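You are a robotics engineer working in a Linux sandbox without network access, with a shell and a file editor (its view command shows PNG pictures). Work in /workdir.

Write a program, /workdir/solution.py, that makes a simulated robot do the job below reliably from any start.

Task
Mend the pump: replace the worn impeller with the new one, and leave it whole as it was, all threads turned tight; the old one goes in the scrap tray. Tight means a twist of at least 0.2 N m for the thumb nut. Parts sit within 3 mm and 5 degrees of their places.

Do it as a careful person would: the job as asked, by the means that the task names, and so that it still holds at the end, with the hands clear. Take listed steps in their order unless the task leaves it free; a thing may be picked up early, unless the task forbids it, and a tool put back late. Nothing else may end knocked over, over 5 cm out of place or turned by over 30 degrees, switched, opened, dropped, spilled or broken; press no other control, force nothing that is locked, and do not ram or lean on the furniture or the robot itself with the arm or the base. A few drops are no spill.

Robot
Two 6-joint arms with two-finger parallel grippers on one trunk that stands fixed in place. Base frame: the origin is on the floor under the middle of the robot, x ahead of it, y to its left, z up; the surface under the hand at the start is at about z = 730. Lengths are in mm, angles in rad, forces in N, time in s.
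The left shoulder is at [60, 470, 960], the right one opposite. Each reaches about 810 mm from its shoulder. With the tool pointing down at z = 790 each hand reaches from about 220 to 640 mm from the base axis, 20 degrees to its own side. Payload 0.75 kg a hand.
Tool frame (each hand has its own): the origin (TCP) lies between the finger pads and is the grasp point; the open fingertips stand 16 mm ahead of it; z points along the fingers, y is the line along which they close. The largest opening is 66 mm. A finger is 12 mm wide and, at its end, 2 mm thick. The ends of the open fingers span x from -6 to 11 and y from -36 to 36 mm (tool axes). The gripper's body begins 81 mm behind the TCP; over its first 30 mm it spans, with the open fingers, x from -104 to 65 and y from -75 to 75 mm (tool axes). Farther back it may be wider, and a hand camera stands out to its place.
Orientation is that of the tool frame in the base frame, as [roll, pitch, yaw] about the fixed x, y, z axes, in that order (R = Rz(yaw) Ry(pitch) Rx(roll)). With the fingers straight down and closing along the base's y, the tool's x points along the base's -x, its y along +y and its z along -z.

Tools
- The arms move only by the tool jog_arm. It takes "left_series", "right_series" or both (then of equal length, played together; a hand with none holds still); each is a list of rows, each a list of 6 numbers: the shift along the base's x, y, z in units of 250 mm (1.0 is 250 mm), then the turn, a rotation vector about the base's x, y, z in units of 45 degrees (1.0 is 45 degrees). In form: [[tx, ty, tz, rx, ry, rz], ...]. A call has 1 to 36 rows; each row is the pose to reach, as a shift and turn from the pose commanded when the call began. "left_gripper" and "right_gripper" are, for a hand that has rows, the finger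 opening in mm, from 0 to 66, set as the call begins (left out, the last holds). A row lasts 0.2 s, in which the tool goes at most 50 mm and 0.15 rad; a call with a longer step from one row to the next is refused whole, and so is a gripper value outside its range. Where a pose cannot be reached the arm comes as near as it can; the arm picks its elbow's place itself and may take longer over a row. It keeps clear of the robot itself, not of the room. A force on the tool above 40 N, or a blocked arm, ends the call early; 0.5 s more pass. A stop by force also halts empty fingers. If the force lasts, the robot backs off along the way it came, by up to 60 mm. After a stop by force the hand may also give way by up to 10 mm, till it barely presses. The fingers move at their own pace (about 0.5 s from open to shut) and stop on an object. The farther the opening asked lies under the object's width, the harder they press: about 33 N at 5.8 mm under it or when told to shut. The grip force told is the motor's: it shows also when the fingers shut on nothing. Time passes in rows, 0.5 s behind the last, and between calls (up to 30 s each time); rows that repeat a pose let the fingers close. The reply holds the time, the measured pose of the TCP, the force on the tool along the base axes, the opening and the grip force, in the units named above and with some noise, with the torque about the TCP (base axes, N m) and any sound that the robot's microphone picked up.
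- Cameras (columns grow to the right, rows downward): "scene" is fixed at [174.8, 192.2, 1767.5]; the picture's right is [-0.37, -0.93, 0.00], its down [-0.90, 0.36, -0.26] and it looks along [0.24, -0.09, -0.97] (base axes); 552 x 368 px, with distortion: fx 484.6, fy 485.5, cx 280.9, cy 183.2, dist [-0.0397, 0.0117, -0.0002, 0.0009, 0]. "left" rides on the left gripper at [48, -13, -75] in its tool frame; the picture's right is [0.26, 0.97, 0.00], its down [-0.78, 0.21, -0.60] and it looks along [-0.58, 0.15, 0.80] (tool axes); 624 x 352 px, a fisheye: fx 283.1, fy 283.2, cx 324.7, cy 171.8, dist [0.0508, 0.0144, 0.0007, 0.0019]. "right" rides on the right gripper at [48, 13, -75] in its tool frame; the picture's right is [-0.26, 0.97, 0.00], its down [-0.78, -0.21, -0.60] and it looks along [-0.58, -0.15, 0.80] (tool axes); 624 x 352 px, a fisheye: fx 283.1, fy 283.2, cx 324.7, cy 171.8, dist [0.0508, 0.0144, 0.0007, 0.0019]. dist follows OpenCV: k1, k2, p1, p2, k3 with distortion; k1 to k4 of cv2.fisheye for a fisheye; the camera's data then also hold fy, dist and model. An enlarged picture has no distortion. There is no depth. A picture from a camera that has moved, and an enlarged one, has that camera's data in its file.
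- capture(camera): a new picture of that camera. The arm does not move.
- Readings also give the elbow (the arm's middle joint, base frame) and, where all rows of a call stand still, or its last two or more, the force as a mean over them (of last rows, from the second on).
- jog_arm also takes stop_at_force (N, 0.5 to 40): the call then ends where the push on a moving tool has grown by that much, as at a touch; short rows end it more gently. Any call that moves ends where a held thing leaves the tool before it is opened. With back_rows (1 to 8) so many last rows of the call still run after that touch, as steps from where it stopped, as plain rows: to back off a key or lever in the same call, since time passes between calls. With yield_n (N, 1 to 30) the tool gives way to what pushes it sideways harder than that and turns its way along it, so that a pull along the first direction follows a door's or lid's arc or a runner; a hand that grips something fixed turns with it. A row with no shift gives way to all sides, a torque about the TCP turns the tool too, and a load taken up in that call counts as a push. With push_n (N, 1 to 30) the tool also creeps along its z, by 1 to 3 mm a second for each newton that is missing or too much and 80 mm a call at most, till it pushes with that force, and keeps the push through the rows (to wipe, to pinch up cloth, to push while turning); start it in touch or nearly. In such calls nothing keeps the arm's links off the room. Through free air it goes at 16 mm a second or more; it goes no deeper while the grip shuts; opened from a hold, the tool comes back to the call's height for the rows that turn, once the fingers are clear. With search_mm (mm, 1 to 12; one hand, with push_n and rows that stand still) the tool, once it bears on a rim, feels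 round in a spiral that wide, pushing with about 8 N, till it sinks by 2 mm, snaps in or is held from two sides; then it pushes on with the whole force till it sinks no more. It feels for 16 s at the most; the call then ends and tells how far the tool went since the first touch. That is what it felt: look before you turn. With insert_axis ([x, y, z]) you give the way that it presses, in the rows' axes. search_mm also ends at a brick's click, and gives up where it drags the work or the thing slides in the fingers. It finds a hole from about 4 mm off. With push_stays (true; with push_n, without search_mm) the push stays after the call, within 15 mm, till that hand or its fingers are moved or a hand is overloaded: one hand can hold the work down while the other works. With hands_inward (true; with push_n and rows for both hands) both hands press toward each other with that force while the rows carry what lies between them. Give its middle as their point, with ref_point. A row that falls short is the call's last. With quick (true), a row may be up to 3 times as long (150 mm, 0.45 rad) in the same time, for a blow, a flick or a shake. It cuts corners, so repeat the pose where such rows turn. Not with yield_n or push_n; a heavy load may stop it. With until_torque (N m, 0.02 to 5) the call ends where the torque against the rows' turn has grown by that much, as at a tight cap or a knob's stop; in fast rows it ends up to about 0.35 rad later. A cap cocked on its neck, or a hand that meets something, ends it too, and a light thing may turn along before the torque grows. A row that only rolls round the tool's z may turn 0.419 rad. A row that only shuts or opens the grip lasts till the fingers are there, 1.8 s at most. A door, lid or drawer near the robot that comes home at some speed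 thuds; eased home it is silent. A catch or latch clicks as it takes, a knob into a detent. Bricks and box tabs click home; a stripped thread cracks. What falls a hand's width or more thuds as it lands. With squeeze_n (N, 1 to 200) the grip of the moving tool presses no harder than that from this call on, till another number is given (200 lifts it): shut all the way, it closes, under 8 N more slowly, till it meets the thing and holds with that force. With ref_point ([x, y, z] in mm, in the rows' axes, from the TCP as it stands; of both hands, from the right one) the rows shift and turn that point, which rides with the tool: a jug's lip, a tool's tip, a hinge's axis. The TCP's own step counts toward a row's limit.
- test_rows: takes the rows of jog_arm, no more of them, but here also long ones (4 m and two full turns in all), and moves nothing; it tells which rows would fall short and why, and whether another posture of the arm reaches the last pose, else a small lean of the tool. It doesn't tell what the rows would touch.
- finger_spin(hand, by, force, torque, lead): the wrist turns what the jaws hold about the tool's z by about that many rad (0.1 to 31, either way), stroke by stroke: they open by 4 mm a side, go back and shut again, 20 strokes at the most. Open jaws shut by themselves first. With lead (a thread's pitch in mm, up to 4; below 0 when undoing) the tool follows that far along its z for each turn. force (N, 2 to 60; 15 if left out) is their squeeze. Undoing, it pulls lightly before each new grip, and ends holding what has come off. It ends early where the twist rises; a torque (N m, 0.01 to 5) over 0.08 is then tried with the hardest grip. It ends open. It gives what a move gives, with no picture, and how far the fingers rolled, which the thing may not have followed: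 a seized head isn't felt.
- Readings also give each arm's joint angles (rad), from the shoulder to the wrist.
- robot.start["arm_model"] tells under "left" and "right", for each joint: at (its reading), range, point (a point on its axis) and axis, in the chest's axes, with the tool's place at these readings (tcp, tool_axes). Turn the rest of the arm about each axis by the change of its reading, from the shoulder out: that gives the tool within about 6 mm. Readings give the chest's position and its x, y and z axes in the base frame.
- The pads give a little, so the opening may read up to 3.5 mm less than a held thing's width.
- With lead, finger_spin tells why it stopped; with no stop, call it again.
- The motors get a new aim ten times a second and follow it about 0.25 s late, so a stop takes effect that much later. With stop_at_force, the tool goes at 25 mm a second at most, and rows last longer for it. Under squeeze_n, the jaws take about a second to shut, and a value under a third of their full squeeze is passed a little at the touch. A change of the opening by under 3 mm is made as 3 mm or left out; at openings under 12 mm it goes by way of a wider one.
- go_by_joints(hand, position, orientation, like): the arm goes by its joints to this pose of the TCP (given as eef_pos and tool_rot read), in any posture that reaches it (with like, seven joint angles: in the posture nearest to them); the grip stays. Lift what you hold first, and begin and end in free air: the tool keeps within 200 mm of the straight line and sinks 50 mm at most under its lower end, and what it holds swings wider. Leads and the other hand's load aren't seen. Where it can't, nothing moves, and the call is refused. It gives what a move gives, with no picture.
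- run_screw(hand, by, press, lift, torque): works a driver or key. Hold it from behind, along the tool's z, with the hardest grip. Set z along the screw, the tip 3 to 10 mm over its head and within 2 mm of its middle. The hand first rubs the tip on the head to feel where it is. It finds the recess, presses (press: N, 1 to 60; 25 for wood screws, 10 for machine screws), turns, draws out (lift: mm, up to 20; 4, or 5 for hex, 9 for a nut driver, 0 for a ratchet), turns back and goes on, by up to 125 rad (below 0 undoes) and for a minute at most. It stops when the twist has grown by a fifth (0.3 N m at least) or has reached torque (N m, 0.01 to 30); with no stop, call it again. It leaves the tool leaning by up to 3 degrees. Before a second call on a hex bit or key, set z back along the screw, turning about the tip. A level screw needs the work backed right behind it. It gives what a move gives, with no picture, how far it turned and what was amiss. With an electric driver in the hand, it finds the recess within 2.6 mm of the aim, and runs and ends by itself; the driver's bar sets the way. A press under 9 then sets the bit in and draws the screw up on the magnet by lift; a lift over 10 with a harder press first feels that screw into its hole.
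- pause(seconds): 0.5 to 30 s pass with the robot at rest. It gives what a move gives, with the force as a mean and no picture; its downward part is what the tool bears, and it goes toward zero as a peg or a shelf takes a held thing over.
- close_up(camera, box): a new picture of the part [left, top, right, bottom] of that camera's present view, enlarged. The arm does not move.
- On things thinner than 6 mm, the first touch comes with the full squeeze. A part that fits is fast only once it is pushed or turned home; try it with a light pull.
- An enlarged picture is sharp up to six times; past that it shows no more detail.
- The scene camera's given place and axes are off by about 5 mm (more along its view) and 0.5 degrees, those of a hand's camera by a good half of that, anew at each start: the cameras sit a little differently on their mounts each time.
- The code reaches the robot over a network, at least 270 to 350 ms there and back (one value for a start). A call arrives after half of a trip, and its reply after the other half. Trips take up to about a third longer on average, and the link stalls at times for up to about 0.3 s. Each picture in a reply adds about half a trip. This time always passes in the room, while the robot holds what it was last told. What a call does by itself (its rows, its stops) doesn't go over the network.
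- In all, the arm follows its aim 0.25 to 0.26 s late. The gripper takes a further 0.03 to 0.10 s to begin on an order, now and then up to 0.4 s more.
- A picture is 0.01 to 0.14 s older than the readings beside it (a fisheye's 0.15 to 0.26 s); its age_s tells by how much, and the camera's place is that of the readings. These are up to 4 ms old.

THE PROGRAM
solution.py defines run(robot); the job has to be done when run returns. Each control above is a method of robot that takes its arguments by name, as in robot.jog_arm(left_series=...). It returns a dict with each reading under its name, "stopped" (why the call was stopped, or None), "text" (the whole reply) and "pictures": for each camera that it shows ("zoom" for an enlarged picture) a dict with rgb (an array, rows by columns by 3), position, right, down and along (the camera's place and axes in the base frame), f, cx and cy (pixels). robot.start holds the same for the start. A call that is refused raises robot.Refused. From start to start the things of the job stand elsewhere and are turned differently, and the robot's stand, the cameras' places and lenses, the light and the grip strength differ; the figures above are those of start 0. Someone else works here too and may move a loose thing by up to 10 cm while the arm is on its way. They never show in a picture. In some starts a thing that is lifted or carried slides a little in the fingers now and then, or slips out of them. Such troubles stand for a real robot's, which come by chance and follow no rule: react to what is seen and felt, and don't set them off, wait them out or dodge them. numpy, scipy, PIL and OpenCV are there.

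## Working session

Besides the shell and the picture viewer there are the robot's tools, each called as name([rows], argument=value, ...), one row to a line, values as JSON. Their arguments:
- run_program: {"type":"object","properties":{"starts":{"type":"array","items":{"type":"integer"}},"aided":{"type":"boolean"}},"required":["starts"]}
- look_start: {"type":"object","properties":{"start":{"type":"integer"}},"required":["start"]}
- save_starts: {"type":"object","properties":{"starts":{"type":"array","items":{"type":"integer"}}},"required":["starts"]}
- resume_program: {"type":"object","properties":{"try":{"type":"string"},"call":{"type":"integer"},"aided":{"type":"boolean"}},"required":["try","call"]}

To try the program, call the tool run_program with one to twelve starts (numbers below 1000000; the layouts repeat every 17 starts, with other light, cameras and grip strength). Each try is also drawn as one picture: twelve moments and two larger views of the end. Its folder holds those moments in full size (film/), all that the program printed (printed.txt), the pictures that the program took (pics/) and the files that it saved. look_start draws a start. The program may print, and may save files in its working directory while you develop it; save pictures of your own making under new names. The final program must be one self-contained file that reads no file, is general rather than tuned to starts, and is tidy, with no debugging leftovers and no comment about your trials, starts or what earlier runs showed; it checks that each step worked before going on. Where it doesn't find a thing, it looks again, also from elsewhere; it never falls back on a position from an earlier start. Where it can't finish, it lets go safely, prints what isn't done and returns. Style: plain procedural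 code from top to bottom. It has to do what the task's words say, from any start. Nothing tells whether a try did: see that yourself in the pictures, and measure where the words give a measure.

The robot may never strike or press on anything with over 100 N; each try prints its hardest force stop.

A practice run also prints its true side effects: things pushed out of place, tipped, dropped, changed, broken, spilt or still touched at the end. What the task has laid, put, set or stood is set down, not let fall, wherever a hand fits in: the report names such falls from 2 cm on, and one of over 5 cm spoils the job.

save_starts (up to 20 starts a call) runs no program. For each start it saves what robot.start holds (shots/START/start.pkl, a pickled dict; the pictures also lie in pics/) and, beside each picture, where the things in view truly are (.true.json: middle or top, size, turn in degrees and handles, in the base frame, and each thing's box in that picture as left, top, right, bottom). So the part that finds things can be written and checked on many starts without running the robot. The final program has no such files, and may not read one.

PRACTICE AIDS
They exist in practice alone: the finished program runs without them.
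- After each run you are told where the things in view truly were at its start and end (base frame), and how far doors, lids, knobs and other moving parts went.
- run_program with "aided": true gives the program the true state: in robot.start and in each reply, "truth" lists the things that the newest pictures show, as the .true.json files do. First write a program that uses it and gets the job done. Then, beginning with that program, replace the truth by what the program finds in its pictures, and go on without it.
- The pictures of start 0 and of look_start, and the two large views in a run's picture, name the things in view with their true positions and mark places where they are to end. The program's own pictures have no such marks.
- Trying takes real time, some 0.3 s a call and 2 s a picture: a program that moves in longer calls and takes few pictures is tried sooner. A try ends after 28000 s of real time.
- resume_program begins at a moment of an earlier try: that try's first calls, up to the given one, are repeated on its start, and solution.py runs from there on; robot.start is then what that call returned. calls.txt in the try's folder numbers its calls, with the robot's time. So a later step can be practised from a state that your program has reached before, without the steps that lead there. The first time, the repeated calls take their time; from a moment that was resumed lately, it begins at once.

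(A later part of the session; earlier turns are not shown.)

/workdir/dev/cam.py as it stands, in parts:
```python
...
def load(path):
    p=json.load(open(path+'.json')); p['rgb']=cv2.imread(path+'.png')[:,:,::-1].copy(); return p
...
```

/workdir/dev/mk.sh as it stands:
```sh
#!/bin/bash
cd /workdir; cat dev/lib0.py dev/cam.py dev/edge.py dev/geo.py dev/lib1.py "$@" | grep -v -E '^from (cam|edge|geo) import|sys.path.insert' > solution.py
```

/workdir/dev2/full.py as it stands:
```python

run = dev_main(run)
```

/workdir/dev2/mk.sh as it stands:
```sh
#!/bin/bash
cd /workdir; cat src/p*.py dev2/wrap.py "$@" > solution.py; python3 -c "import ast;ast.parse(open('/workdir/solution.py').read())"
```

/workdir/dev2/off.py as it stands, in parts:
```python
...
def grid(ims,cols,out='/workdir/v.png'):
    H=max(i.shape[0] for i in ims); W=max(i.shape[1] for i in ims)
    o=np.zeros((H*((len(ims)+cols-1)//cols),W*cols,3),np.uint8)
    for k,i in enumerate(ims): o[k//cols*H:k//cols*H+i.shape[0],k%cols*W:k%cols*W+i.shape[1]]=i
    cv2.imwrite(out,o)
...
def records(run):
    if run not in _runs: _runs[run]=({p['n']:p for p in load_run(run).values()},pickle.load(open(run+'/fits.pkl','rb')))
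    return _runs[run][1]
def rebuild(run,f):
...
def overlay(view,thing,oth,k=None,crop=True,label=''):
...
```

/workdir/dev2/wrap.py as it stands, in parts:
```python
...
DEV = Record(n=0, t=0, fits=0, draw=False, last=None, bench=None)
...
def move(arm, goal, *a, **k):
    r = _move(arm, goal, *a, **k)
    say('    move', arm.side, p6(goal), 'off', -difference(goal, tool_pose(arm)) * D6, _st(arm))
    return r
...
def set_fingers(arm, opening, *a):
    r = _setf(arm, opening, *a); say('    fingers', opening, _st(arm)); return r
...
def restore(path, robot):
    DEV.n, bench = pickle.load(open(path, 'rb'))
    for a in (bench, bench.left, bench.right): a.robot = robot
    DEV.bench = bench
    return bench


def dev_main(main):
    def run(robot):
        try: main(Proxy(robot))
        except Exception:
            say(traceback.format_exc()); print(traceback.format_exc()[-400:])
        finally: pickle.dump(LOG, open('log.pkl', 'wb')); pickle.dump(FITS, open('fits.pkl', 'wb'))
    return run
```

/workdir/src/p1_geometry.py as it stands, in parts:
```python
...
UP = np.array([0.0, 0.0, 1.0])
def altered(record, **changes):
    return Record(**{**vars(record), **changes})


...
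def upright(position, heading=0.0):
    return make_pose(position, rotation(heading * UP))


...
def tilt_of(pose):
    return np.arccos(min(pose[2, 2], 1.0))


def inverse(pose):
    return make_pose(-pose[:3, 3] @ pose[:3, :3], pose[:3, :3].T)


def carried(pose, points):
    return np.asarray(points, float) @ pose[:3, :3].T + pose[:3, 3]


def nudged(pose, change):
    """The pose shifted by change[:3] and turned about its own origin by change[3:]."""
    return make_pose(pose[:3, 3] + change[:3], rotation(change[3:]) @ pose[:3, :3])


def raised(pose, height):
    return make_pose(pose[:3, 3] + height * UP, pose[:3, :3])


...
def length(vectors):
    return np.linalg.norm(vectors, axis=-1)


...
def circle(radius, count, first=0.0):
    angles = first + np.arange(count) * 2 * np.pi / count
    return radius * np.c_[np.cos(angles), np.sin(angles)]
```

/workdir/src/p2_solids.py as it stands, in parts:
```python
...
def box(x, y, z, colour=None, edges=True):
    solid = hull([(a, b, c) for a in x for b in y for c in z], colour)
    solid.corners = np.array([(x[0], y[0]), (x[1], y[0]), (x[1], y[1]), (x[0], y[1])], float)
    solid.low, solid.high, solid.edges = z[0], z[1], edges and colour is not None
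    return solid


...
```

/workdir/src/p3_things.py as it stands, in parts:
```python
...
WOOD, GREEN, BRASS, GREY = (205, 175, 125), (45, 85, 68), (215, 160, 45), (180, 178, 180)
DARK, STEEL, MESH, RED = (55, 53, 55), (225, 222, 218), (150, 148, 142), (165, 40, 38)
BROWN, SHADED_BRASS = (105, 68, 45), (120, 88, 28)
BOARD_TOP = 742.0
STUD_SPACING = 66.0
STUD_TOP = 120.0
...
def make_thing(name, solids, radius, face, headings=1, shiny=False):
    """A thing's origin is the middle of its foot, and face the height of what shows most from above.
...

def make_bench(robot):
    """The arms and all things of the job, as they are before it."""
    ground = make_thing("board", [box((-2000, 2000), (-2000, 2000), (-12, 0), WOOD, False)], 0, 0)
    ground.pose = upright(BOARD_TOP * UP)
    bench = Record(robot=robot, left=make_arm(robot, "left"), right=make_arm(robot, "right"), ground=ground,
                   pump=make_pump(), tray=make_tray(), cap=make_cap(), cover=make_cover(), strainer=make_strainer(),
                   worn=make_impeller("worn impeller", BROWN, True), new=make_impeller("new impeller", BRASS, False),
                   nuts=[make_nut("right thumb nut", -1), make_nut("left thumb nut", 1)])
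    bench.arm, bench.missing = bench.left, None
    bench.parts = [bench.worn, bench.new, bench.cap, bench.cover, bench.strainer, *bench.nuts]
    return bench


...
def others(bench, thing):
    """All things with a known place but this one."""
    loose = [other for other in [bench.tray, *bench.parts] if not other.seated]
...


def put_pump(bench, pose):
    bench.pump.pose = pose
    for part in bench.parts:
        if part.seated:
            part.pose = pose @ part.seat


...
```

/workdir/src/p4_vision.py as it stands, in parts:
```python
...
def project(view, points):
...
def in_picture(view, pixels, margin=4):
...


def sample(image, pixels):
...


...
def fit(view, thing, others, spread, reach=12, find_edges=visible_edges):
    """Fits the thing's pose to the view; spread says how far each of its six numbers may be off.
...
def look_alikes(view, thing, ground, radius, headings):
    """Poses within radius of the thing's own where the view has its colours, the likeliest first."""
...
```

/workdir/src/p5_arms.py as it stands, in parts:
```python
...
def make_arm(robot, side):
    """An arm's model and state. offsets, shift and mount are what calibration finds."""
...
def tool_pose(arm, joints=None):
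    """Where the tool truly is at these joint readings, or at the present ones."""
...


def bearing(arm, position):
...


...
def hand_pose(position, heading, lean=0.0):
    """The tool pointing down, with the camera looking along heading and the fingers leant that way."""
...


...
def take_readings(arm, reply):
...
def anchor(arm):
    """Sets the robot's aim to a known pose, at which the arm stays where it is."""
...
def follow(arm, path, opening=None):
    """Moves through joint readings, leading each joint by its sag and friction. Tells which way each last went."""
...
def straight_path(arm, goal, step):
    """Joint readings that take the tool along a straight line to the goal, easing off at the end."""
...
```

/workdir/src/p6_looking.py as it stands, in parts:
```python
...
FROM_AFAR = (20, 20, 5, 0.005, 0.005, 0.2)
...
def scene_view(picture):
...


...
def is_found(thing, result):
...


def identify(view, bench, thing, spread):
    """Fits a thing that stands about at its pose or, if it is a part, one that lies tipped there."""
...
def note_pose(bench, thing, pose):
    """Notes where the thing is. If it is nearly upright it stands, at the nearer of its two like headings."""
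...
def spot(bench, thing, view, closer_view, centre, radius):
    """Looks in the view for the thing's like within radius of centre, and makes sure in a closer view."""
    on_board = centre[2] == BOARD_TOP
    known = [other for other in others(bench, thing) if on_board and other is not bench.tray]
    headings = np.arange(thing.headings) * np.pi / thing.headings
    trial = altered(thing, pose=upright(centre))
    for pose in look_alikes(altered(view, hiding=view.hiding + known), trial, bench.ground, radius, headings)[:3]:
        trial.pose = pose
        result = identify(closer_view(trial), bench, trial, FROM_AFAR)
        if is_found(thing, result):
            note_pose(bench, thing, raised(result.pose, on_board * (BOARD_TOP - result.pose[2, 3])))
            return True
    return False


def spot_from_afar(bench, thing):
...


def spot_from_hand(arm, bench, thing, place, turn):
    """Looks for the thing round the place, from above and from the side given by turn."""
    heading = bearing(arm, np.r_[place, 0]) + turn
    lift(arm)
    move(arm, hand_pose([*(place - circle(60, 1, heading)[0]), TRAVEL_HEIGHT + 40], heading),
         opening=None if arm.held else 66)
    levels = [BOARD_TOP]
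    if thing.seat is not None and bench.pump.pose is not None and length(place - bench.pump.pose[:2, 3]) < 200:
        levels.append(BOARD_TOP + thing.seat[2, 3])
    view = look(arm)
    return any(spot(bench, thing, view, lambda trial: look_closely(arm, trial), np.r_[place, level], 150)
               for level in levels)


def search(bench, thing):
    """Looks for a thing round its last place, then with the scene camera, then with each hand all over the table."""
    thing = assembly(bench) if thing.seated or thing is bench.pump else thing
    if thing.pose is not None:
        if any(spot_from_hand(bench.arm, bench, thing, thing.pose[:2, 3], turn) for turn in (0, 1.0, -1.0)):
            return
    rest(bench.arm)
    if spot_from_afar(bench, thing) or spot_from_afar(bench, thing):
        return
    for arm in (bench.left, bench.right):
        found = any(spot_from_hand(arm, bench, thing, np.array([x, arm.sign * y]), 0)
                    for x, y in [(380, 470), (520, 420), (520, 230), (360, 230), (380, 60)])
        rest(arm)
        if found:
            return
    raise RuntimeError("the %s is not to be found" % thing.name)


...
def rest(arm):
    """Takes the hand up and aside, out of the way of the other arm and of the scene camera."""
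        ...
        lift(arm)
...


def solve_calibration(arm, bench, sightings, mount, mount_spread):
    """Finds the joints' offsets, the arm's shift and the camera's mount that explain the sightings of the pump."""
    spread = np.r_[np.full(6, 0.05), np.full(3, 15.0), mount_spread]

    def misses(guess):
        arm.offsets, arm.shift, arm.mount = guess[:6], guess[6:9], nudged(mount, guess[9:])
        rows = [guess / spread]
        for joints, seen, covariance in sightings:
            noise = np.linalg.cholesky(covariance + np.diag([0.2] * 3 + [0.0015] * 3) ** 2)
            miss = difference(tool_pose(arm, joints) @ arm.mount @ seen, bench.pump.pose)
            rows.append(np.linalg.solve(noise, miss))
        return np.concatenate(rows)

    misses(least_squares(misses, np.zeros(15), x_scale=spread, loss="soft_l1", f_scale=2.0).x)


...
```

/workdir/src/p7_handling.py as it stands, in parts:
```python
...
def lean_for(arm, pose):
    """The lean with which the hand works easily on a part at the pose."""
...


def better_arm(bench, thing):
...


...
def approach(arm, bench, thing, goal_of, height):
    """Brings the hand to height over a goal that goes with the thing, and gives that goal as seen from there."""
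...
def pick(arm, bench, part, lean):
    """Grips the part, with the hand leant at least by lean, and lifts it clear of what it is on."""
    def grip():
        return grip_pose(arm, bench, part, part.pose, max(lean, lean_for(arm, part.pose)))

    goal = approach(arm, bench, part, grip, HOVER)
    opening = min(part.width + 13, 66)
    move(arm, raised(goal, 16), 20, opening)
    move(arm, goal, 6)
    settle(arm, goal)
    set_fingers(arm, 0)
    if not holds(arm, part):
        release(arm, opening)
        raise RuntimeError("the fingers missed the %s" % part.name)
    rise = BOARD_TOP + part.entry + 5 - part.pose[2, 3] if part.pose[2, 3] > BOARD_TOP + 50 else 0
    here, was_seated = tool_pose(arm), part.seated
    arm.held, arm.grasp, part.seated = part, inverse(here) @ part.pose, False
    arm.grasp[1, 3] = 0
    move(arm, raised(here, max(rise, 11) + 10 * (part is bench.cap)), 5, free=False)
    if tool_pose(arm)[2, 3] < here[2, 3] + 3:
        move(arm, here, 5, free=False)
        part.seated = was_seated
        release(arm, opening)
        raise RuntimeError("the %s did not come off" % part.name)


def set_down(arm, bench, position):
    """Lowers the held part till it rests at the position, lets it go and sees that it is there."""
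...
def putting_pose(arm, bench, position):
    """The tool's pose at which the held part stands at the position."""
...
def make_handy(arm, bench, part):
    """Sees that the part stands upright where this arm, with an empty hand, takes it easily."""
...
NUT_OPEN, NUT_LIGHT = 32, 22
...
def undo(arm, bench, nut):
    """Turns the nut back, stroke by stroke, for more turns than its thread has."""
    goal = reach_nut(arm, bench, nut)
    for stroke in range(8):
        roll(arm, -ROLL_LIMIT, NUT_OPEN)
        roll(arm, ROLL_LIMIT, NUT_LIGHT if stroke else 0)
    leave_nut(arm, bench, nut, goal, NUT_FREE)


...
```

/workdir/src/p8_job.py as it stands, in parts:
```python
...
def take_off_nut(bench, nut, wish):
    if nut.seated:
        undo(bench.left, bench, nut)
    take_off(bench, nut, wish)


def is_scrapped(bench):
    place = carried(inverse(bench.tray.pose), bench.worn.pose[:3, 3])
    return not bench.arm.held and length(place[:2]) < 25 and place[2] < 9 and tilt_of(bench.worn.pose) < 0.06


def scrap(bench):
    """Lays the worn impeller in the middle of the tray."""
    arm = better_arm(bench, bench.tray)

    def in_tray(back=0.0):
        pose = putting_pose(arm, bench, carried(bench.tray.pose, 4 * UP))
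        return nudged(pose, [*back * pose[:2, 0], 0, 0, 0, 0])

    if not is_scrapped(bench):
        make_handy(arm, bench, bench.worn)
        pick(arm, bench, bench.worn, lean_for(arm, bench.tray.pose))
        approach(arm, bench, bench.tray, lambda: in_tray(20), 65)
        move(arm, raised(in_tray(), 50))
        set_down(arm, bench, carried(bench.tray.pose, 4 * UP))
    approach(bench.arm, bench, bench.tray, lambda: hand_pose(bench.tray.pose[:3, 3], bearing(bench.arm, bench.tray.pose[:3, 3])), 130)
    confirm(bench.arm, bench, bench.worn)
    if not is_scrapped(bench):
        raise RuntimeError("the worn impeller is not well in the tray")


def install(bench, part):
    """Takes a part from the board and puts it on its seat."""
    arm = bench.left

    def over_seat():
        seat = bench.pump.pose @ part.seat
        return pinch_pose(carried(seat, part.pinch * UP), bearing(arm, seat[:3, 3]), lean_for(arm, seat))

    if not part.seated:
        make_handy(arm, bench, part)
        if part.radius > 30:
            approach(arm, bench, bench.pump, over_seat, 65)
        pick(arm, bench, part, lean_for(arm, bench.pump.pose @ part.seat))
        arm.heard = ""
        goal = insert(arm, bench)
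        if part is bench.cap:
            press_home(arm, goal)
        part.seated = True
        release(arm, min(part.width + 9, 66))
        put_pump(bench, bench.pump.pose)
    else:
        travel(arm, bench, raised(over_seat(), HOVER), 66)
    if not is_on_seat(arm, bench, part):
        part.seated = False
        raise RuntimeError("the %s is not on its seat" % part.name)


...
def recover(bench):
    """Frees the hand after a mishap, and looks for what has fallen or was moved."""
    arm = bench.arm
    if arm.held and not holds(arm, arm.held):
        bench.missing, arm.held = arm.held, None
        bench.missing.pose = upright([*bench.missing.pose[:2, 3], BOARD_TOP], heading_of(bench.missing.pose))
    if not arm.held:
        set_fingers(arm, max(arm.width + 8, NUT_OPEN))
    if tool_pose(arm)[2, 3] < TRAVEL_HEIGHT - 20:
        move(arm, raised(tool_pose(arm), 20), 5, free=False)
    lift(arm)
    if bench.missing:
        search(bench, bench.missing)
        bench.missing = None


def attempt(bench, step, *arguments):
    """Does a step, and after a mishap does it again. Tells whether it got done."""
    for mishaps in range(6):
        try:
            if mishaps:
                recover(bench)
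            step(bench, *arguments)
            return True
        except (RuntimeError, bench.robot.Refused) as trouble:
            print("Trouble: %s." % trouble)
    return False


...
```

View /workdir/v.png

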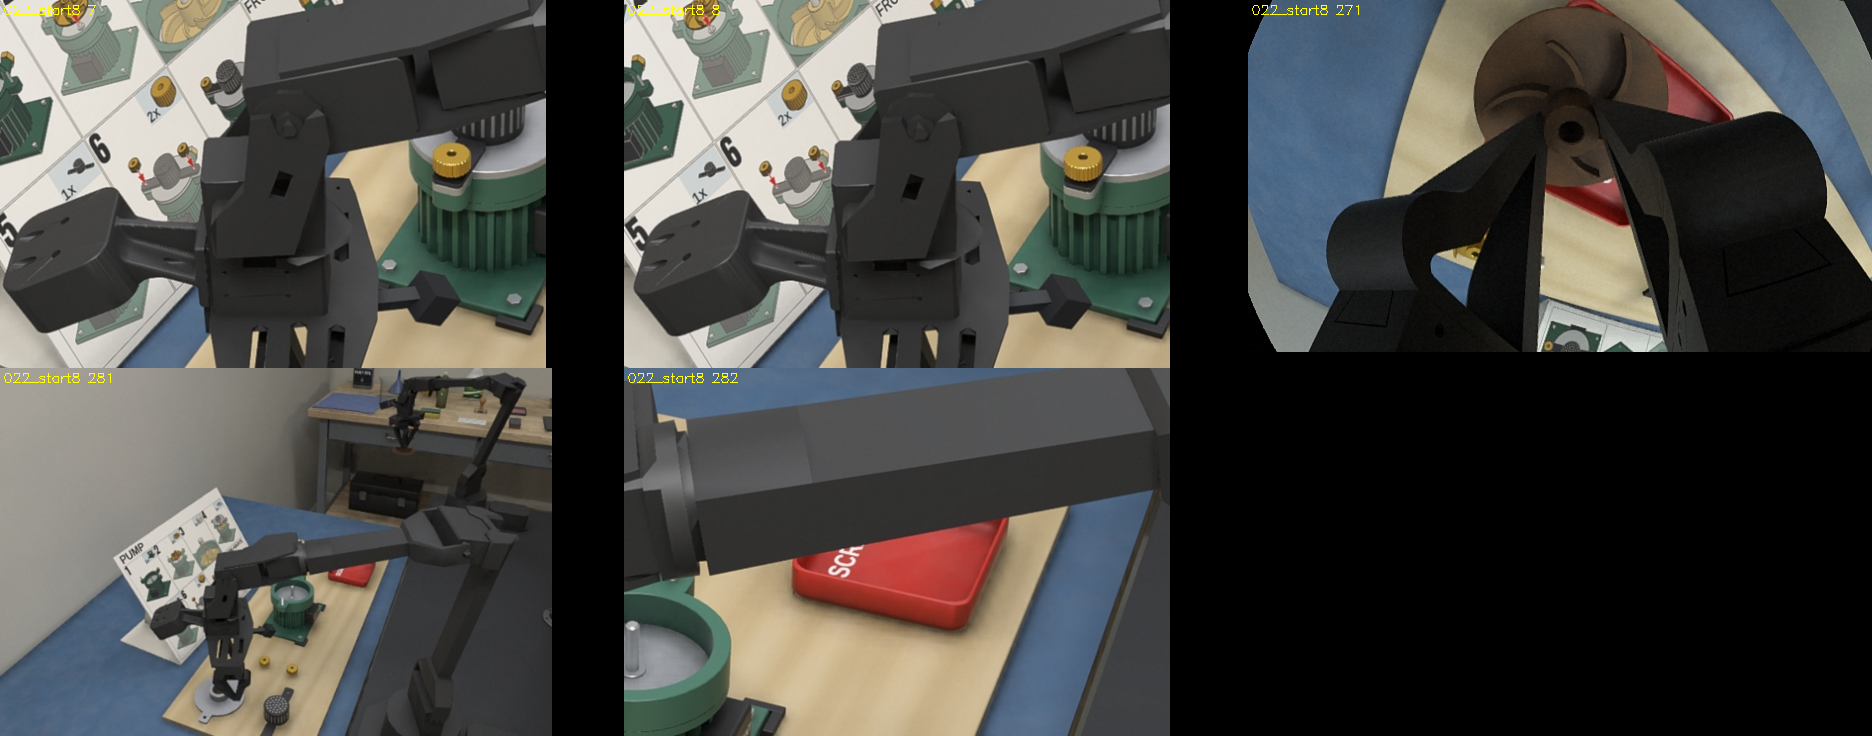

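```bash
cd /workdir && python3 - <<'E'
exec(open('/workdir/dev2/off.py').read())
for k in range(17):
    s=pickle.load(open('shots/%d/start.pkl'%k,'rb')); p=s['pictures']['scene']
    t=json.load(open(glob.glob('shots/%d/pics/*scene*.true.json'%k)[0]))
    t=t if isinstance(t,list) else t.get('things',t)
    d={x['name']:x.get('centre') for x in t if 'centre' in x}
    print(k,np.array(p['position']).round(),np.array(p['along']),'%.0f'%p['f'],'pump',d.get('coolant pump'),'new',d.get('new impeller'),'tray',d.get('scrap tray'),'leaf',d.get('leaflet'))
m=s['arm_model']['left']; print(np.array(m['range']),np.array(m['point']),np.array(m['axis']),m['at'])
print(np.array(s['arm_model']['right']['range']))
E
grep -h "leaflet" -r shots/*/pics/*.true.json | head -2 | cut -c1-100; python3 - <<'E'
import json,glob
for f in sorted(glob.glob('/workdir/shots/*/pics/*.true.json')):
    t=json.load(open(f)); t=t if isinstance(t,list) else t.get('things',t)
    for x in t:
        if x['name'] in('leaflet',) or (x['name']=='pump board' and '/0/' in f and 'scene' in f): print(f[15:],x)
E
```

```text
0 [ 175.  192. 1768.] [ 0.24 -0.09 -0.97] 485 pump [436.0, 230.0, 802.0] new [466.0, 67.0, 753.0] tray [339.0, -40.0, 754.0] leaf None
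1 [  47.  -68. 1734.] [ 0.32  0.14 -0.94] 408 pump [436.0, 130.0, 802.0] new [470.0, -142.0, 753.0] tray [339.0, -140.0, 754.0] leaf None
2 [ 107.  514. 2209.] [ 0.29 -0.35 -0.89] 485 pump [536.0, 130.0, 802.0] new [617.0, -195.0, 753.0] tray [439.0, -140.0, 754.0] leaf None
3 [  65. -114. 2035.] [ 0.33  0.14 -0.93] 485 pump [486.0, 130.0, 802.0] new [624.0, -146.0, 752.0] tray [480.0, -37.0, 754.0] leaf None
4 [ 221.  -32. 1751.] [ 0.12  0.09 -0.99] 357 pump [436.0, 130.0, 802.0] new [446.0, -21.0, 753.0] tray [339.0, -140.0, 754.0] leaf None
5 [ 187. -112. 1778.] [ 0.18  0.13 -0.97] 377 pump [436.0, 130.0, 802.0] new [538.0, -184.0, 753.0] tray [339.0, -140.0, 754.0] leaf [713.0, 110.0, 863.0]
6 [ 155. -574. 1496.] [ 0.23  0.71 -0.67] 383 pump [436.0, 130.0, 802.0] new [474.0, -146.0, 753.0] tray [339.0, -140.0, 754.0] leaf None
7 [ 203.  157. 1775.] [ 0.23 -0.17 -0.96] 485 pump [486.0, 80.0, 802.0] new [442.0, -59.0, 753.0] tray [389.0, -190.0, 754.0] leaf None
8 [  68. 1058. 1577.] [ 0.33 -0.78 -0.53] 485 pump [436.0, 130.0, 802.0] new [505.0, -166.0, 753.0] tray [339.0, -140.0, 754.0] leaf None
9 [ 224.  621. 1473.] [ 0.18 -0.72 -0.67] 485 pump [386.0, 80.0, 802.0] new [478.0, -239.0, 753.0] tray [457.0, -76.0, 754.0] leaf [670.0, 64.0, 863.0]
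10 [ -32. -225. 2020.] [ 0.35  0.15 -0.92] 485 pump [486.0, 80.0, 802.0] new [553.0, -243.0, 753.0] tray [389.0, -190.0, 754.0] leaf None
11 [ 184.  160. 1789.] [ 0.21 -0.14 -0.97] 485 pump [436.0, 130.0, 802.0] new [476.0, -158.0, 753.0] tray [339.0, -140.0, 754.0] leaf None
12 [ 202. -519. 1504.] [ 0.23  0.68 -0.69] 363 pump [436.0, 180.0, 802.0] new [415.0, 36.0, 753.0] tray [430.0, -117.0, 754.0] leaf None
13 [  42. -199. 2107.] [ 0.25  0.2  -0.95] 485 pump [436.0, 130.0, 802.0] new [485.0, -155.0, 753.0] tray [339.0, -140.0, 754.0] leaf [721.0, 159.0, 863.0]
14 [ 243.  598. 1518.] [ 0.16 -0.68 -0.72] 485 pump [386.0, 80.0, 802.0] new [371.0, -63.0, 753.0] tray [384.0, -207.0, 754.0] leaf [682.0, 72.0, 863.0]
15 [-195.  440. 1383.] [ 0.65 -0.55 -0.52] 485 pump [436.0, 130.0, 802.0] new [477.0, -29.0, 753.0] tray [339.0, -140.0, 754.0] leaf None
16 [ 152.  -37. 1812.] [ 0.22  0.07 -0.97] 400 pump [436.0, 80.0, 802.0] new [523.0, -236.0, 753.0] tray [339.0, -190.0, 754.0] leaf [715.0, 96.0, 863.0]
[[-3.05  3.05]
 [-1.82  1.22]
 [ 0.    0.  ]
 [ 0.03  3.11]
 [-3.05  3.05]
 [-1.83  2.2 ]
 [-3.05  3.05]] [[ 60.  470.  -48. ]
 [ 60.  470.    0. ]
 [ 60.  470.    0. ]
 [138.  373.4 279.5]
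 [263.5 217.9 273.9]
 [326.3 140.1 271.1]
 [325.5 141.  166.3]] [[ 0.    0.   -1.  ]
 [ 0.78  0.63  0.  ]
 [ 0.    0.    0.  ]
 [ 0.78  0.63  0.  ]
 [-0.63  0.78  0.03]
 [ 0.78  0.63 -0.  ]
 [ 0.01 -0.01  1.  ]] [0.89169, 0.22183, 0.0, 1.37706, 0.00052, 1.55456, 0.88942]
[[-3.05  3.05]
 [-1.82  1.22]
 [ 0.    0.  ]
 [ 0.03  3.11]
 [-3.05  3.05]
 [-1.83  2.2 ]
 [-3.05  3.05]]
{"time_s": 0.0, "things": [{"name": "new impeller", "centre": [485.0, -155.0, 753.0], "size": [80.0,
{"time_s": 0.0, "things": [{"name": "new impeller", "centre": [485.0, -155.0, 753.0], "size": [80.0,
0/pics/000_scene.true.json {'name': 'pump board', 'centre': [409.0, 230.0, 742.0], 'size': [800.0, 320.0, 24.0], 'yaw': -90.0, 'tilt': 0, 'foot_top_z': [730.0, 754.0], 'box': [69, 96, 420, 353]}
13/pics/000_left.true.json {'name': 'leaflet', 'centre': [721.0, 159.0, 863.0], 'size': [420.0, 193.0, 265.0], 'yaw': -90.0, 'tilt': 0, 'foot_top_z': [730.0, 995.0], 'box': [97, 181, 351, 384]}
13/pics/000_right.true.json {'name': 'leaflet', 'centre': [721.0, 159.0, 863.0], 'size': [420.0, 193.0, 265.0], 'yaw': -90.0, 'tilt': 0, 'foot_top_z': [730.0, 995.0], 'box': [409, 174, 557, 351]}
13/pics/000_scene.true.json {'name': 'leaflet', 'centre': [721.0, 159.0, 863.0], 'size': [420.0, 193.0, 265.0], 'yaw': -90.0, 'tilt': 0, 'foot_top_z': [730.0, 995.0], 'box': [256, -2, 411, 159]}
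14/pics/000_left.true.json {'name': 'leaflet', 'centre': [682.0, 72.0, 863.0], 'size': [420.0, 193.0, 265.0], 'yaw': -96.0, 'tilt': 0, 'foot_top_z': [730.0, 995.0], 'box': [98, 164, 360, 374]}
14/pics/000_right.true.json {'name': 'leaflet', 'centre': [682.0, 72.0, 863.0], 'size': [420.0, 193.0, 265.0], 'yaw': -96.0, 'tilt': 0, 'foot_top_z': [730.0, 995.0], 'box': [383, 159, 579, 353]}
14/pics/000_scene.true.json {'name': 'leaflet', 'centre': [682.0, 72.0, 863.0], 'size': [420.0, 193.0, 265.0], 'yaw': -96.0, 'tilt': 0, 'foot_top_z': [730.0, 995.0], 'box': [-2, 69, 209, 347]}
16/pics/000_left.true.json {'name': 'leaflet', 'centre': [715.0, 96.0, 863.0], 'size': [420.0, 193.0, 265.0], 'yaw': -99.0, 'tilt': 0, 'foot_top_z': [730.0, 995.0], 'box': [98, 177, 383, 398]}
16/pics/000_right.true.json {'name': 'leaflet', 'centre': [715.0, 96.0, 863.0], 'size': [420.0, 193.0, 265.0], 'yaw': -99.0, 'tilt': 0, 'foot_top_z': [730.0, 995.0], 'box': [408, 144, 602, 342]}
16/pics/000_scene.true.json {'name': 'leaflet', 'centre': [715.0, 96.0, 863.0], 'size': [420.0, 193.0, 265.0], 'yaw': -99.0, 'tilt': 0, 'foot_top_z': [730.0, 995.0], 'box': [216, -11, 390, 132]}
5/pics/000_left.true.json {'name': 'leaflet', 'centre': [713.0, 110.0, 863.0], 'size': [420.0, 193.0, 265.0], 'yaw': -86.0, 'tilt': 0, 'foot_top_z': [730.0, 995.0], 'box': [101, 192, 376, 395]}
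5/pics/000_right.true.json {'name': 'leaflet', 'centre': [713.0, 110.0, 863.0], 'size': [420.0, 193.0, 265.0], 'yaw': -86.0, 'tilt': 0, 'foot_top_z': [730.0, 995.0], 'box': [358, 193, 559, 375]}
5/pics/000_scene.true.json {'name': 'leaflet', 'centre': [713.0, 110.0, 863.0], 'size': [420.0, 193.0, 265.0], 'yaw': -86.0, 'tilt': 0, 'foot_top_z': [730.0, 995.0], 'box': [247, -11, 424, 140]}
9/pics/000_left.true.json {'name': 'leaflet', 'centre': [670.0, 64.0, 863.0], 'size': [420.0, 193.0, 265.0], 'yaw': -99.0, 'tilt': 0, 'foot_top_z': [730.0, 995.0], 'box': [81, 164, 356, 387]}
9/pics/000_right.true.json {'name': 'leaflet', 'centre': [670.0, 64.0, 863.0], 'size': [420.0, 193.0, 265.0], 'yaw': -99.0, 'tilt': 0, 'foot_top_z': [730.0, 995.0], 'box': [339, 159, 586, 368]}
9/pics/000_scene.true.json {'name': 'leaflet', 'centre': [670.0, 64.0, 863.0], 'size': [420.0, 193.0, 265.0], 'yaw': -99.0, 'tilt': 0, 'foot_top_z': [730.0, 995.0], 'box': [-2, 70, 224, 346]}
```

```bash
cd /workdir && cat > dev2/t15.py <<'E'
exec(open('/workdir/dev2/off.py').read())
run='runs/022_start3'; ims=[]
for k in (63,69,81,88,89,102):
    f=[f for f in records(run) if f['k']==k][0]; v,b,t=rebuild(run,f); oth=[b.ground,*others(b,t)]
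    for z in (742,730):
      for sp in (0.7,10):
        eye=v.pose[:3,3]; P=t.pose.copy(); P[:3,3]=eye+(P[:3,3]-eye)*(z-eye[2])/(P[2,3]-eye[2])
        r=fit(v,altered(t,pose=P),oth,(20,20,sp,.002,.002,.1)); print(k,z,sp,'%.2f'%r.share,r.count,r.expected,r.pose[:3,3],eye[2].round())
    ims.append(overlay(v,altered(t,pose=r.pose),oth,label=str(k)))
grid(ims,3)
E
python3 dev2/t15.py
```

```text
63 742 0.7 0.52 69 132 [ 619.88 -133.91  742.35] 872.0
63 742 10 0.58 79 136 [ 619.29 -133.89  743.35] 872.0
63 730 0.7 0.30 22 73 [ 628.71 -134.02  730.03] 872.0
63 730 10 0.57 77 134 [ 619.27 -133.89  743.41] 872.0
69 742 0.7 0.55 89 163 [ 631.48 -139.19  742.07] 1045.0
69 742 10 0.52 85 163 [ 631.2  -139.51  743.52] 1045.0
69 730 0.7 0.31 21 68 [ 639.01 -137.65  730.  ] 1045.0
69 730 10 0.33 22 66 [ 639.65 -137.39  727.77] 1045.0
81 742 0.7 0.84 136 161 [ 657.   -221.01  741.98] 1037.0
81 742 10 0.34 23 68 [ 658.01 -220.79  739.78] 1037.0
81 730 0.7 0.38 26 68 [ 662.35 -222.21  729.97] 1037.0
81 730 10 0.27 18 66 [ 663.78 -222.7   726.56] 1037.0
88 742 0.7 0.85 140 164 [ 660.02 -222.64  741.98] 1037.0
88 742 10 0.54 53 98 [ 662.3  -222.26  736.64] 1037.0
88 730 0.7 0.35 24 68 [ 664.6  -221.22  729.98] 1037.0
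88 730 10 0.16 10 64 [ 665.47 -221.41  727.18] 1037.0
89 742 0.7 0.26 31 119 [ 657.65 -221.51  741.97] 871.0
89 742 10 0.43 29 68 [ 664.57 -219.48  729.66] 871.0
89 730 0.7 0.44 30 68 [ 664.39 -219.52  729.93] 871.0
89 730 10 0.41 28 68 [ 665.36 -219.28  728.4 ] 871.0
102 742 0.7 0.26 31 117 [ 657.79 -221.73  741.99] 870.0
102 742 10 0.43 29 68 [ 664.94 -219.3   729.19] 870.0
102 730 0.7 0.43 29 68 [ 664.48 -219.44  729.92] 870.0
102 730 10 0.41 27 66 [ 665.9  -219.03  727.65] 870.0
```

View /workdir/v.png

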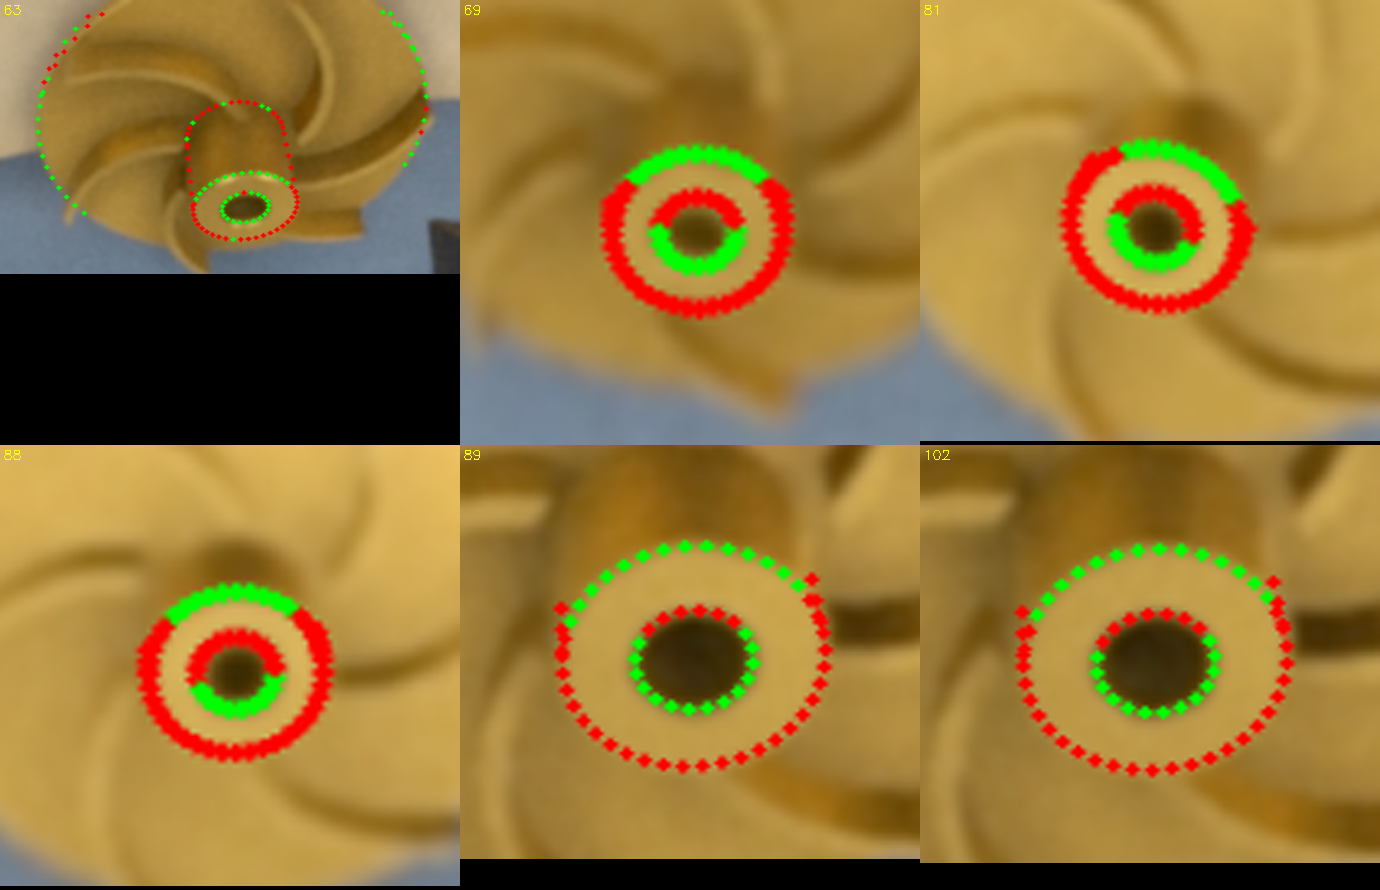

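```bash
cd /workdir && python3 - <<'E'
exec(open('/workdir/dev2/off.py').read())
for k in range(17):
    s=pickle.load(open('shots/%d/start.pkl'%k,'rb')); v=scene_view(s['pictures']['scene'])
    t=json.load(open(glob.glob('shots/%d/pics/*scene*.true.json'%k)[0]))['things']
    c=np.array([x['centre'] for x in t if x['name']=='coolant pump'][0])*[1,1,0]-[7,0,0]
    ys=np.linspace(-380,380,30)
    def col(P): 
        u=project(v,np.array(P)+c); u=u[in_picture(v,u)]; return np.percentile(sample(v.image,u[:,None])[:,0],65,axis=0).round()
    print(k,col([[110,y,742] for y in ys]),col([[165,y,730] for y in ys]))
E
```

```text
0 [170. 151. 112.] [ 80.  97. 116.]
1 [148. 138. 120.] [ 82.  99. 122.]
2 [177. 162. 130.] [ 78. 100. 126.]
3 [171. 157. 123.] [ 82.  93. 113.]
4 [254. 224. 172.] [118. 135. 156.]
5 [195. 184. 148.] [ 83. 109. 136.]
6 [199. 178. 142.] [ 83. 102. 125.]
7 [163. 148. 116.] [ 69.  88. 108.]
8 [181. 162. 127.] [ 73.  92. 115.]
9 [187. 177. 155.] [ 81. 103. 141.]
10 [185. 167. 125.] [ 79. 100. 120.]
11 [172. 157. 126.] [ 69.  89. 112.]
12 [216. 191. 157.] [ 93. 111. 140.]
13 [190. 169. 130.] [ 82. 100. 118.]
14 [189. 174. 143.] [ 78. 100. 125.]
15 [202. 186. 150.] [ 87. 113. 145.]
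16 [182. 151. 109.] [ 78.  89. 102.]
```

```bash
cd /workdir && python3 - <<'E'
def sub(p,a,b):
    s=open(p).read(); assert s.count(a)==1,(p,a,s.count(a)); open(p,'w').write(s.replace(a,b))
p='src/p3_things.py'
sub(p,"""BROWN, SHADED_BRASS = (105, 68, 45), (120, 88, 28)
BOARD_TOP = 742.0
""","""BROWN, SHADED_BRASS, BLUE = (105, 68, 45), (120, 88, 28), (88, 108, 135)
TABLE_TOP, BOARD_TOP = 730.0, 742.0
BOARD_ENDS = np.array([(-180, 140), (-400, 400)])
""")
sub(p,'''def make_bench(robot):
    """The arms and all things of the job, as they are before it."""
    ground = make_thing("board", [box((-2000, 2000), (-2000, 2000), (-12, 0), WOOD, False)], 0, 0)
    ground.pose = upright(BOARD_TOP * UP)
    bench = Record(robot=robot, left=make_arm(robot, "left"), right=make_arm(robot, "right"), ground=ground,
''','''def make_ground(pump_pose):
    """The table and the board round the pump; while the pump's place is unknown, board everywhere."""
    wide, low = (-2000, 2000), TABLE_TOP - BOARD_TOP
    if pump_pose is None:
        return Record(solids=[box(wide, wide, (low - 1, low), WOOD, False)], pose=upright(BOARD_TOP * UP))
    return Record(solids=[box(wide, wide, (low - 1, low), BLUE, False), box(*BOARD_ENDS, (low, 0), WOOD, False)],
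                  pose=pump_pose)


def ground_level(bench, thing, position):
    """The height at which the thing would stand at this position."""
    if bench.pump.pose is None or thing.name == "pump":
        return BOARD_TOP
    place = carried(inverse(bench.pump.pose), position)[:2]
    return TABLE_TOP if length(place - np.clip(place, *BOARD_ENDS.T)) > 0.7 * thing.radius else BOARD_TOP


def make_bench(robot):
    """The arms and all things of the job, as they are before it."""
    bench = Record(robot=robot, left=make_arm(robot, "left"), right=make_arm(robot, "right"), ground=make_ground(None),
''')
sub(p,"""    bench.pump.pose = pose
""","""    bench.pump.pose, bench.ground = pose, make_ground(pose)
""")
p='src/p6_looking.py'
sub(p,'''    on_board = centre[2] == BOARD_TOP
    known = [other for other in others(bench, thing) if on_board and other is not bench.tray]
    headings = np.arange(thing.headings) * np.pi / thing.headings
    trial = altered(thing, pose=upright(centre))
    for pose in look_alikes(altered(view, hiding=view.hiding + known), trial, bench.ground, radius, headings)[:3]:
        trial.pose = pose
        result = identify(closer_view(trial), bench, trial, FROM_AFAR)
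        if is_found(thing, result):
            note_pose(bench, thing, raised(result.pose, on_board * (BOARD_TOP - result.pose[2, 3])))
            return True
    return False
''','''    on_ground = centre[2] == BOARD_TOP
    known = [other for other in others(bench, thing) if on_ground and other is not bench.tray]
    headings = np.arange(thing.headings) * np.pi / thing.headings
    trial = altered(thing, pose=upright(centre))
    for pose in look_alikes(altered(view, hiding=view.hiding + known), trial, bench.ground, radius, headings)[:3]:
        level = ground_level(bench, thing, pose[:3, 3]) if on_ground else centre[2]
        ray = pose[:3, 3] - view.pose[:3, 3]
        trial.pose = nudged(pose, [*ray * (level - centre[2]) / ray[2], 0, 0, 0])
        result = identify(closer_view(trial), bench, trial, FROM_AFAR)
        if is_found(thing, result):
            note_pose(bench, thing, raised(result.pose, on_ground * (level - result.pose[2, 3])))
            return True
    return False
''')
sub(p,"""        levels.append(BOARD_TOP + thing.seat[2, 3])
""","""        levels += [BOARD_TOP + thing.seat[2, 3], BOARD_TOP + thing.entry]
""")
sub(p,"""    rest(bench.arm)
    if spot_from_afar(bench, thing) or spot_from_afar(bench, thing):
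        return
    for arm in (bench.left, bench.right):
        found""","""    rest(bench.arm)
    if spot_from_afar(bench, thing):
        return
    swing_arms(bench, 1.0)
    found = spot_from_afar(bench, thing)
    swing_arms(bench, -1.0)
    if found:
        return
    for arm in (bench.left, bench.right):
        found""")
sub(p,'''def solve_calibration(''','''def swing_arms(bench, angle):
    """Turns both resting arms outward about their first joints."""
    for arm in (bench.left, bench.right):
        follow(arm, np.linspace(arm.joints, arm.joints - [angle, 0, 0, 0, 0, 0], 12)[1:])


def solve_calibration(''')
p='src/p7_handling.py'
sub(p,"""    rise = BOARD_TOP + part.entry + 5 - part.pose[2, 3] if part.pose[2, 3] > BOARD_TOP + 50 else 0
    here, was_seated = tool_pose(arm), part.seated
    arm.held, arm.grasp, part.seated = part, inverse(here) @ part.pose, False
    arm.grasp[1, 3] = 0
    move(arm, raised(here, max(rise, 11) + 10 * (part is bench.cap)), 5, free=False)
    if tool_pose(arm)[2, 3] < here[2, 3] + 3:
""","""    here, was_seated, on_pump = tool_pose(arm), part.seated, part.pose[2, 3] > BOARD_TOP + 50
    rise = 15 + on_pump * max(BOARD_TOP + part.entry - part.pose[2, 3], 0)
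    arm.held, arm.grasp, part.seated = part, inverse(here) @ part.pose, False
    arm.grasp[1, 3] = 0
    move(arm, raised(here, rise), 5, free=False)
    if on_pump and tool_pose(arm)[2, 3] < here[2, 3] + 4:
""")
p='src/p8_job.py'
s=open(p).read()
a=s.index("def is_scrapped(bench):"); b=s.index("def install(")
s=s[:a]+'''def scrap(bench):
    """Lays the worn impeller in the middle of the tray."""
    tray, worn = bench.tray, bench.worn
    arm = better_arm(bench, tray)

    def over_tray():
        return hand_pose(tray.pose[:3, 3], bearing(arm, tray.pose[:3, 3]))

    def in_tray(back=0.0):
        pose = putting_pose(arm, bench, carried(tray.pose, 4 * UP))
        return nudged(pose, [*back * pose[:2, 0], 0, 0, 0, 0])

    make_handy(arm, bench, worn)
    approach(arm, bench, tray, over_tray, 150)
    pick(arm, bench, worn, lean_for(arm, tray.pose))
    approach(arm, bench, tray, lambda: in_tray(20), 65)
    move(arm, raised(in_tray(), 50))
    set_down(arm, bench, carried(tray.pose, 4 * UP))
    approach(arm, bench, tray, over_tray, 130)
    place = carried(inverse(tray.pose), worn.pose[:3, 3])
    if length(place[:2]) > 25 or place[2] > 9 or tilt_of(worn.pose) > 0.06:
        raise RuntimeError("the worn impeller is not well in the tray")


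'''+s[b:]
open(p,'w').write(s)
sub(p,"""    if nut.seated:
        undo(bench.left, bench, nut)
""","""    if not bench.left.held and length((nut.pose - bench.pump.pose @ nut.seat)[:3, 3]) < 8:
        nut.seated = True
        undo(bench.left, bench, nut)
""")
sub(p,"""    if bench.missing:
        search(bench, bench.missing)
        bench.missing = None
""","""    missing, bench.missing = bench.missing, None
    if missing:
        search(bench, missing)
""")
sub(p,"range(6):","range(8):")
sub(p,"set_fingers(arm, max(arm.width + 8, NUT_OPEN))","set_fingers(arm, np.clip(arm.width + 8, NUT_OPEN, 66))")
p='dev2/off.py'
sub(p,"    hid=[]\n","    b.ground=make_ground(b.pump.pose); hid=[]\n")
E
python3 dev2/t15.py | tail -16
cat > dev2/x11.py <<'E'

def experiment(robot):
    import itertools
    bench = restore('/workdir/runs/022_start6/state_06.pkl', robot)
    bench.ground = make_ground(bench.pump.pose)
    arm = bench.left
    take_readings(arm, robot.start); anchor(arm)
    rng = np.random.default_rng(SEED)
    def truth(part):
        rest(arm); robot.capture(camera='scene')
        return [(t['name'], t['centre'], t['tilt']) for t in DEV.last['truth'] if 'centre' in t and t['name'].endswith(part.name.split()[-1])]
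    for part in [*bench.nuts, bench.cap]:
        for k in range(4):
            pick(arm, bench, part, 0)
            here = tool_pose(arm); h = rng.uniform(40, 150)
            side = circle(60, 1, rng.uniform(0, 7))[0] * (h > 110)
            move(arm, raised(here, h - 30))
            arm.held = None
            goal = nudged(here, [*side, h, 0, 0, 0])
            follow(arm, straight_path(arm, goal, 25), part.width + 3)
            t = truth(part)
            print(part.name, 'h %.0f' % h, side.round(), t)
            mine = min(t, key=lambda x: length(np.array(x[1])[:2] - here[:2, 3]))
            if mine[2] > 5: break
            part.pose = upright([*here[:2, 3], BOARD_TOP]); search(bench, part)
SEED = 1
run = dev_main(experiment)
E
dev2/mk.sh dev2/x11.py; grep CHECKPOINT runs/022_start6/dev.txt
```

```text
81 742 0.7 0.86 138 161 [ 657.05 -221.    741.98] 1037.0
81 742 10 0.90 142 158 [ 662.46 -222.3   730.66] 1037.0
81 730 0.7 0.89 141 158 [ 662.78 -222.38  730.05] 1037.0
81 730 10 0.89 141 158 [ 662.56 -222.35  730.47] 1037.0
88 742 0.7 0.88 145 164 [ 660.02 -222.65  741.97] 1037.0
88 742 10 0.91 148 163 [ 664.18 -221.51  731.5 ] 1037.0
88 730 0.7 0.91 148 163 [ 664.77 -221.42  730.14] 1037.0
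88 730 10 0.91 149 163 [ 664.3  -221.52  731.18] 1037.0
89 742 0.7 0.25 30 119 [ 657.68 -221.49  741.99] 871.0
89 742 10 0.83 102 123 [ 663.17 -219.83  732.44] 871.0
89 730 0.7 0.57 70 123 [ 664.44 -219.5   730.18] 871.0
89 730 10 0.84 103 123 [ 663.18 -219.83  732.42] 871.0
102 742 0.7 0.26 30 117 [ 657.79 -221.41  741.98] 870.0
102 742 10 0.83 102 123 [ 663.37 -219.71  732.24] 870.0
102 730 0.7 0.67 83 123 [ 664.5  -219.46  730.25] 870.0
102 730 10 0.83 102 123 [ 663.46 -219.69  732.1 ] 870.0
[0 0s] CHECKPOINT 00 call 0
[18 42s] CHECKPOINT 01 call 18
[65 174s] CHECKPOINT 02 call 65
[110 299s] CHECKPOINT 03 call 110
[130 338s] CHECKPOINT 04 call 130
[151 380s] CHECKPOINT 05 call 151
[172 420s] CHECKPOINT 06 call 172
[232 537s] CHECKPOINT 07 call 232
[288 643s] CHECKPOINT 08 call 288
[315 693s] CHECKPOINT 09 call 315
[344 744s] CHECKPOINT 10 call 344
[371 792s] CHECKPOINT 11 call 371
[442 975s] CHECKPOINT 12 call 442
[513 1165s] CHECKPOINT 13 call 513
```

resume_program(try="022_start6", call=172, aided=true)

```text
start 6: the program ran to its end; ended at 823 s after 209 calls; force stops 0; side effects: none; picture: runs/023_start6/film.png
truly, at the start (base frame, mm): new impeller middle [474.0, -146.0, 753.0], turned 95.0 degrees; pump cover middle [429.0, 130.0, 852.0], turned -90.0 degrees; inlet strainer middle [429.0, 130.0, 863.0], turned -90.0 degrees; thumb nut middle [429.0, 196.0, 858.0], turned -90.0 degrees; thumb nut middle [429.0, 64.0, 858.0], turned -90.0 degrees; scrap tray top [339.0, -140.0, 746.0], turned -90.0 degrees; scrap tray middle [339.0, -140.0, 754.0], turned -90.0 degrees; coolant pump middle [436.0, 130.0, 802.0], turned -90.0 degrees; pump board middle [409.0, 130.0, 742.0], turned -90.0 degrees
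truly, at the end (base frame, mm): new impeller middle [474.0, -146.0, 753.0], turned 95.0 degrees; pump cover middle [483.0, 435.0, 754.0], turned -90.0 degrees; inlet strainer middle [348.0, 435.0, 759.0], turned -90.0 degrees; hub cap middle [504.0, 314.0, 749.0], turned -80.0 degrees; thumb nut middle [422.0, 315.0, 750.0], turned 22.0 degrees; thumb nut middle [353.0, 315.0, 750.0], turned -6.0 degrees; worn impeller middle [429.0, 130.0, 831.0], turned -90.0 degrees; scrap tray top [339.0, -140.0, 746.0], turned -90.0 degrees; coolant pump middle [436.0, 130.0, 802.0], turned -90.0 degrees; pump board middle [409.0, 130.0, 742.0], turned -90.0 degrees; leaflet middle [707.0, 215.0, 863.0], turned -87.0 degrees
right thumb nut h 96 [0. 0.] [('thumb nut', [430.0, 310.0, 750.0], 0), ('thumb nut', [361.0, 311.0, 750.0], 0)]
right thumb nut h 56 [0. 0.] [('thumb nut', [430.0, 310.0, 750.0], 0), ('thumb nut', [358.0, 312.0, 750.0], 0)]
right thumb nut h 74 [-0.  0.] [('thumb nut', [430.0, 310.0, 750.0], 0), ('thumb nut', [356.0, 313.0, 750.0], 0)]
right thumb nut h 131 [-58.  16.] [('thumb nut', [430.0, 310.0, 750.0], 0), ('thumb nut', [353.0, 315.0, 750.0], 0)]
left thumb nut h 100 [0. 0.] [('thumb nut', [427.0, 312.0, 750.0], 0), ('thumb nut', [353.0, 315.0, 750.0], 0)]
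left thumb nut h 123 [-49. -35.] [('thumb nut', [425.0, 312.0, 750.0], 0), ('thumb nut', [353.0, 315.0, 750.0], 0)]
left thumb nut h 76 [ 0. -0.] [('thumb nut', [422.0, 314.0, 750.0], 0), ('thumb nut', [353.0, 315.0, 750.0], 0)]
left thumb nut h 73 [-0. -0.] [('thumb nut', [422.0, 315.0, 750.0], 0), ('thumb nut', [353.0, 315.0, 750.0], 0)]
hub cap h 55 [-0.  0.] [('hub cap', [506.0, 310.0, 749.0], 0)]
hub cap h 62 [-0.  0.] [('hub cap', [504.0, 312.0, 749.0], 0)]
hub cap h 123 [-23.  55.] [('hub cap', [504.0, 313.0, 749.0], 0)]
hub cap h 93 [0. 0.] [('hub cap', [504.0, 314.0, 749.0], 0)]
```

```bash
cd /workdir && dev2/mk.sh dev2/full.py
```

```text
(no output)
```

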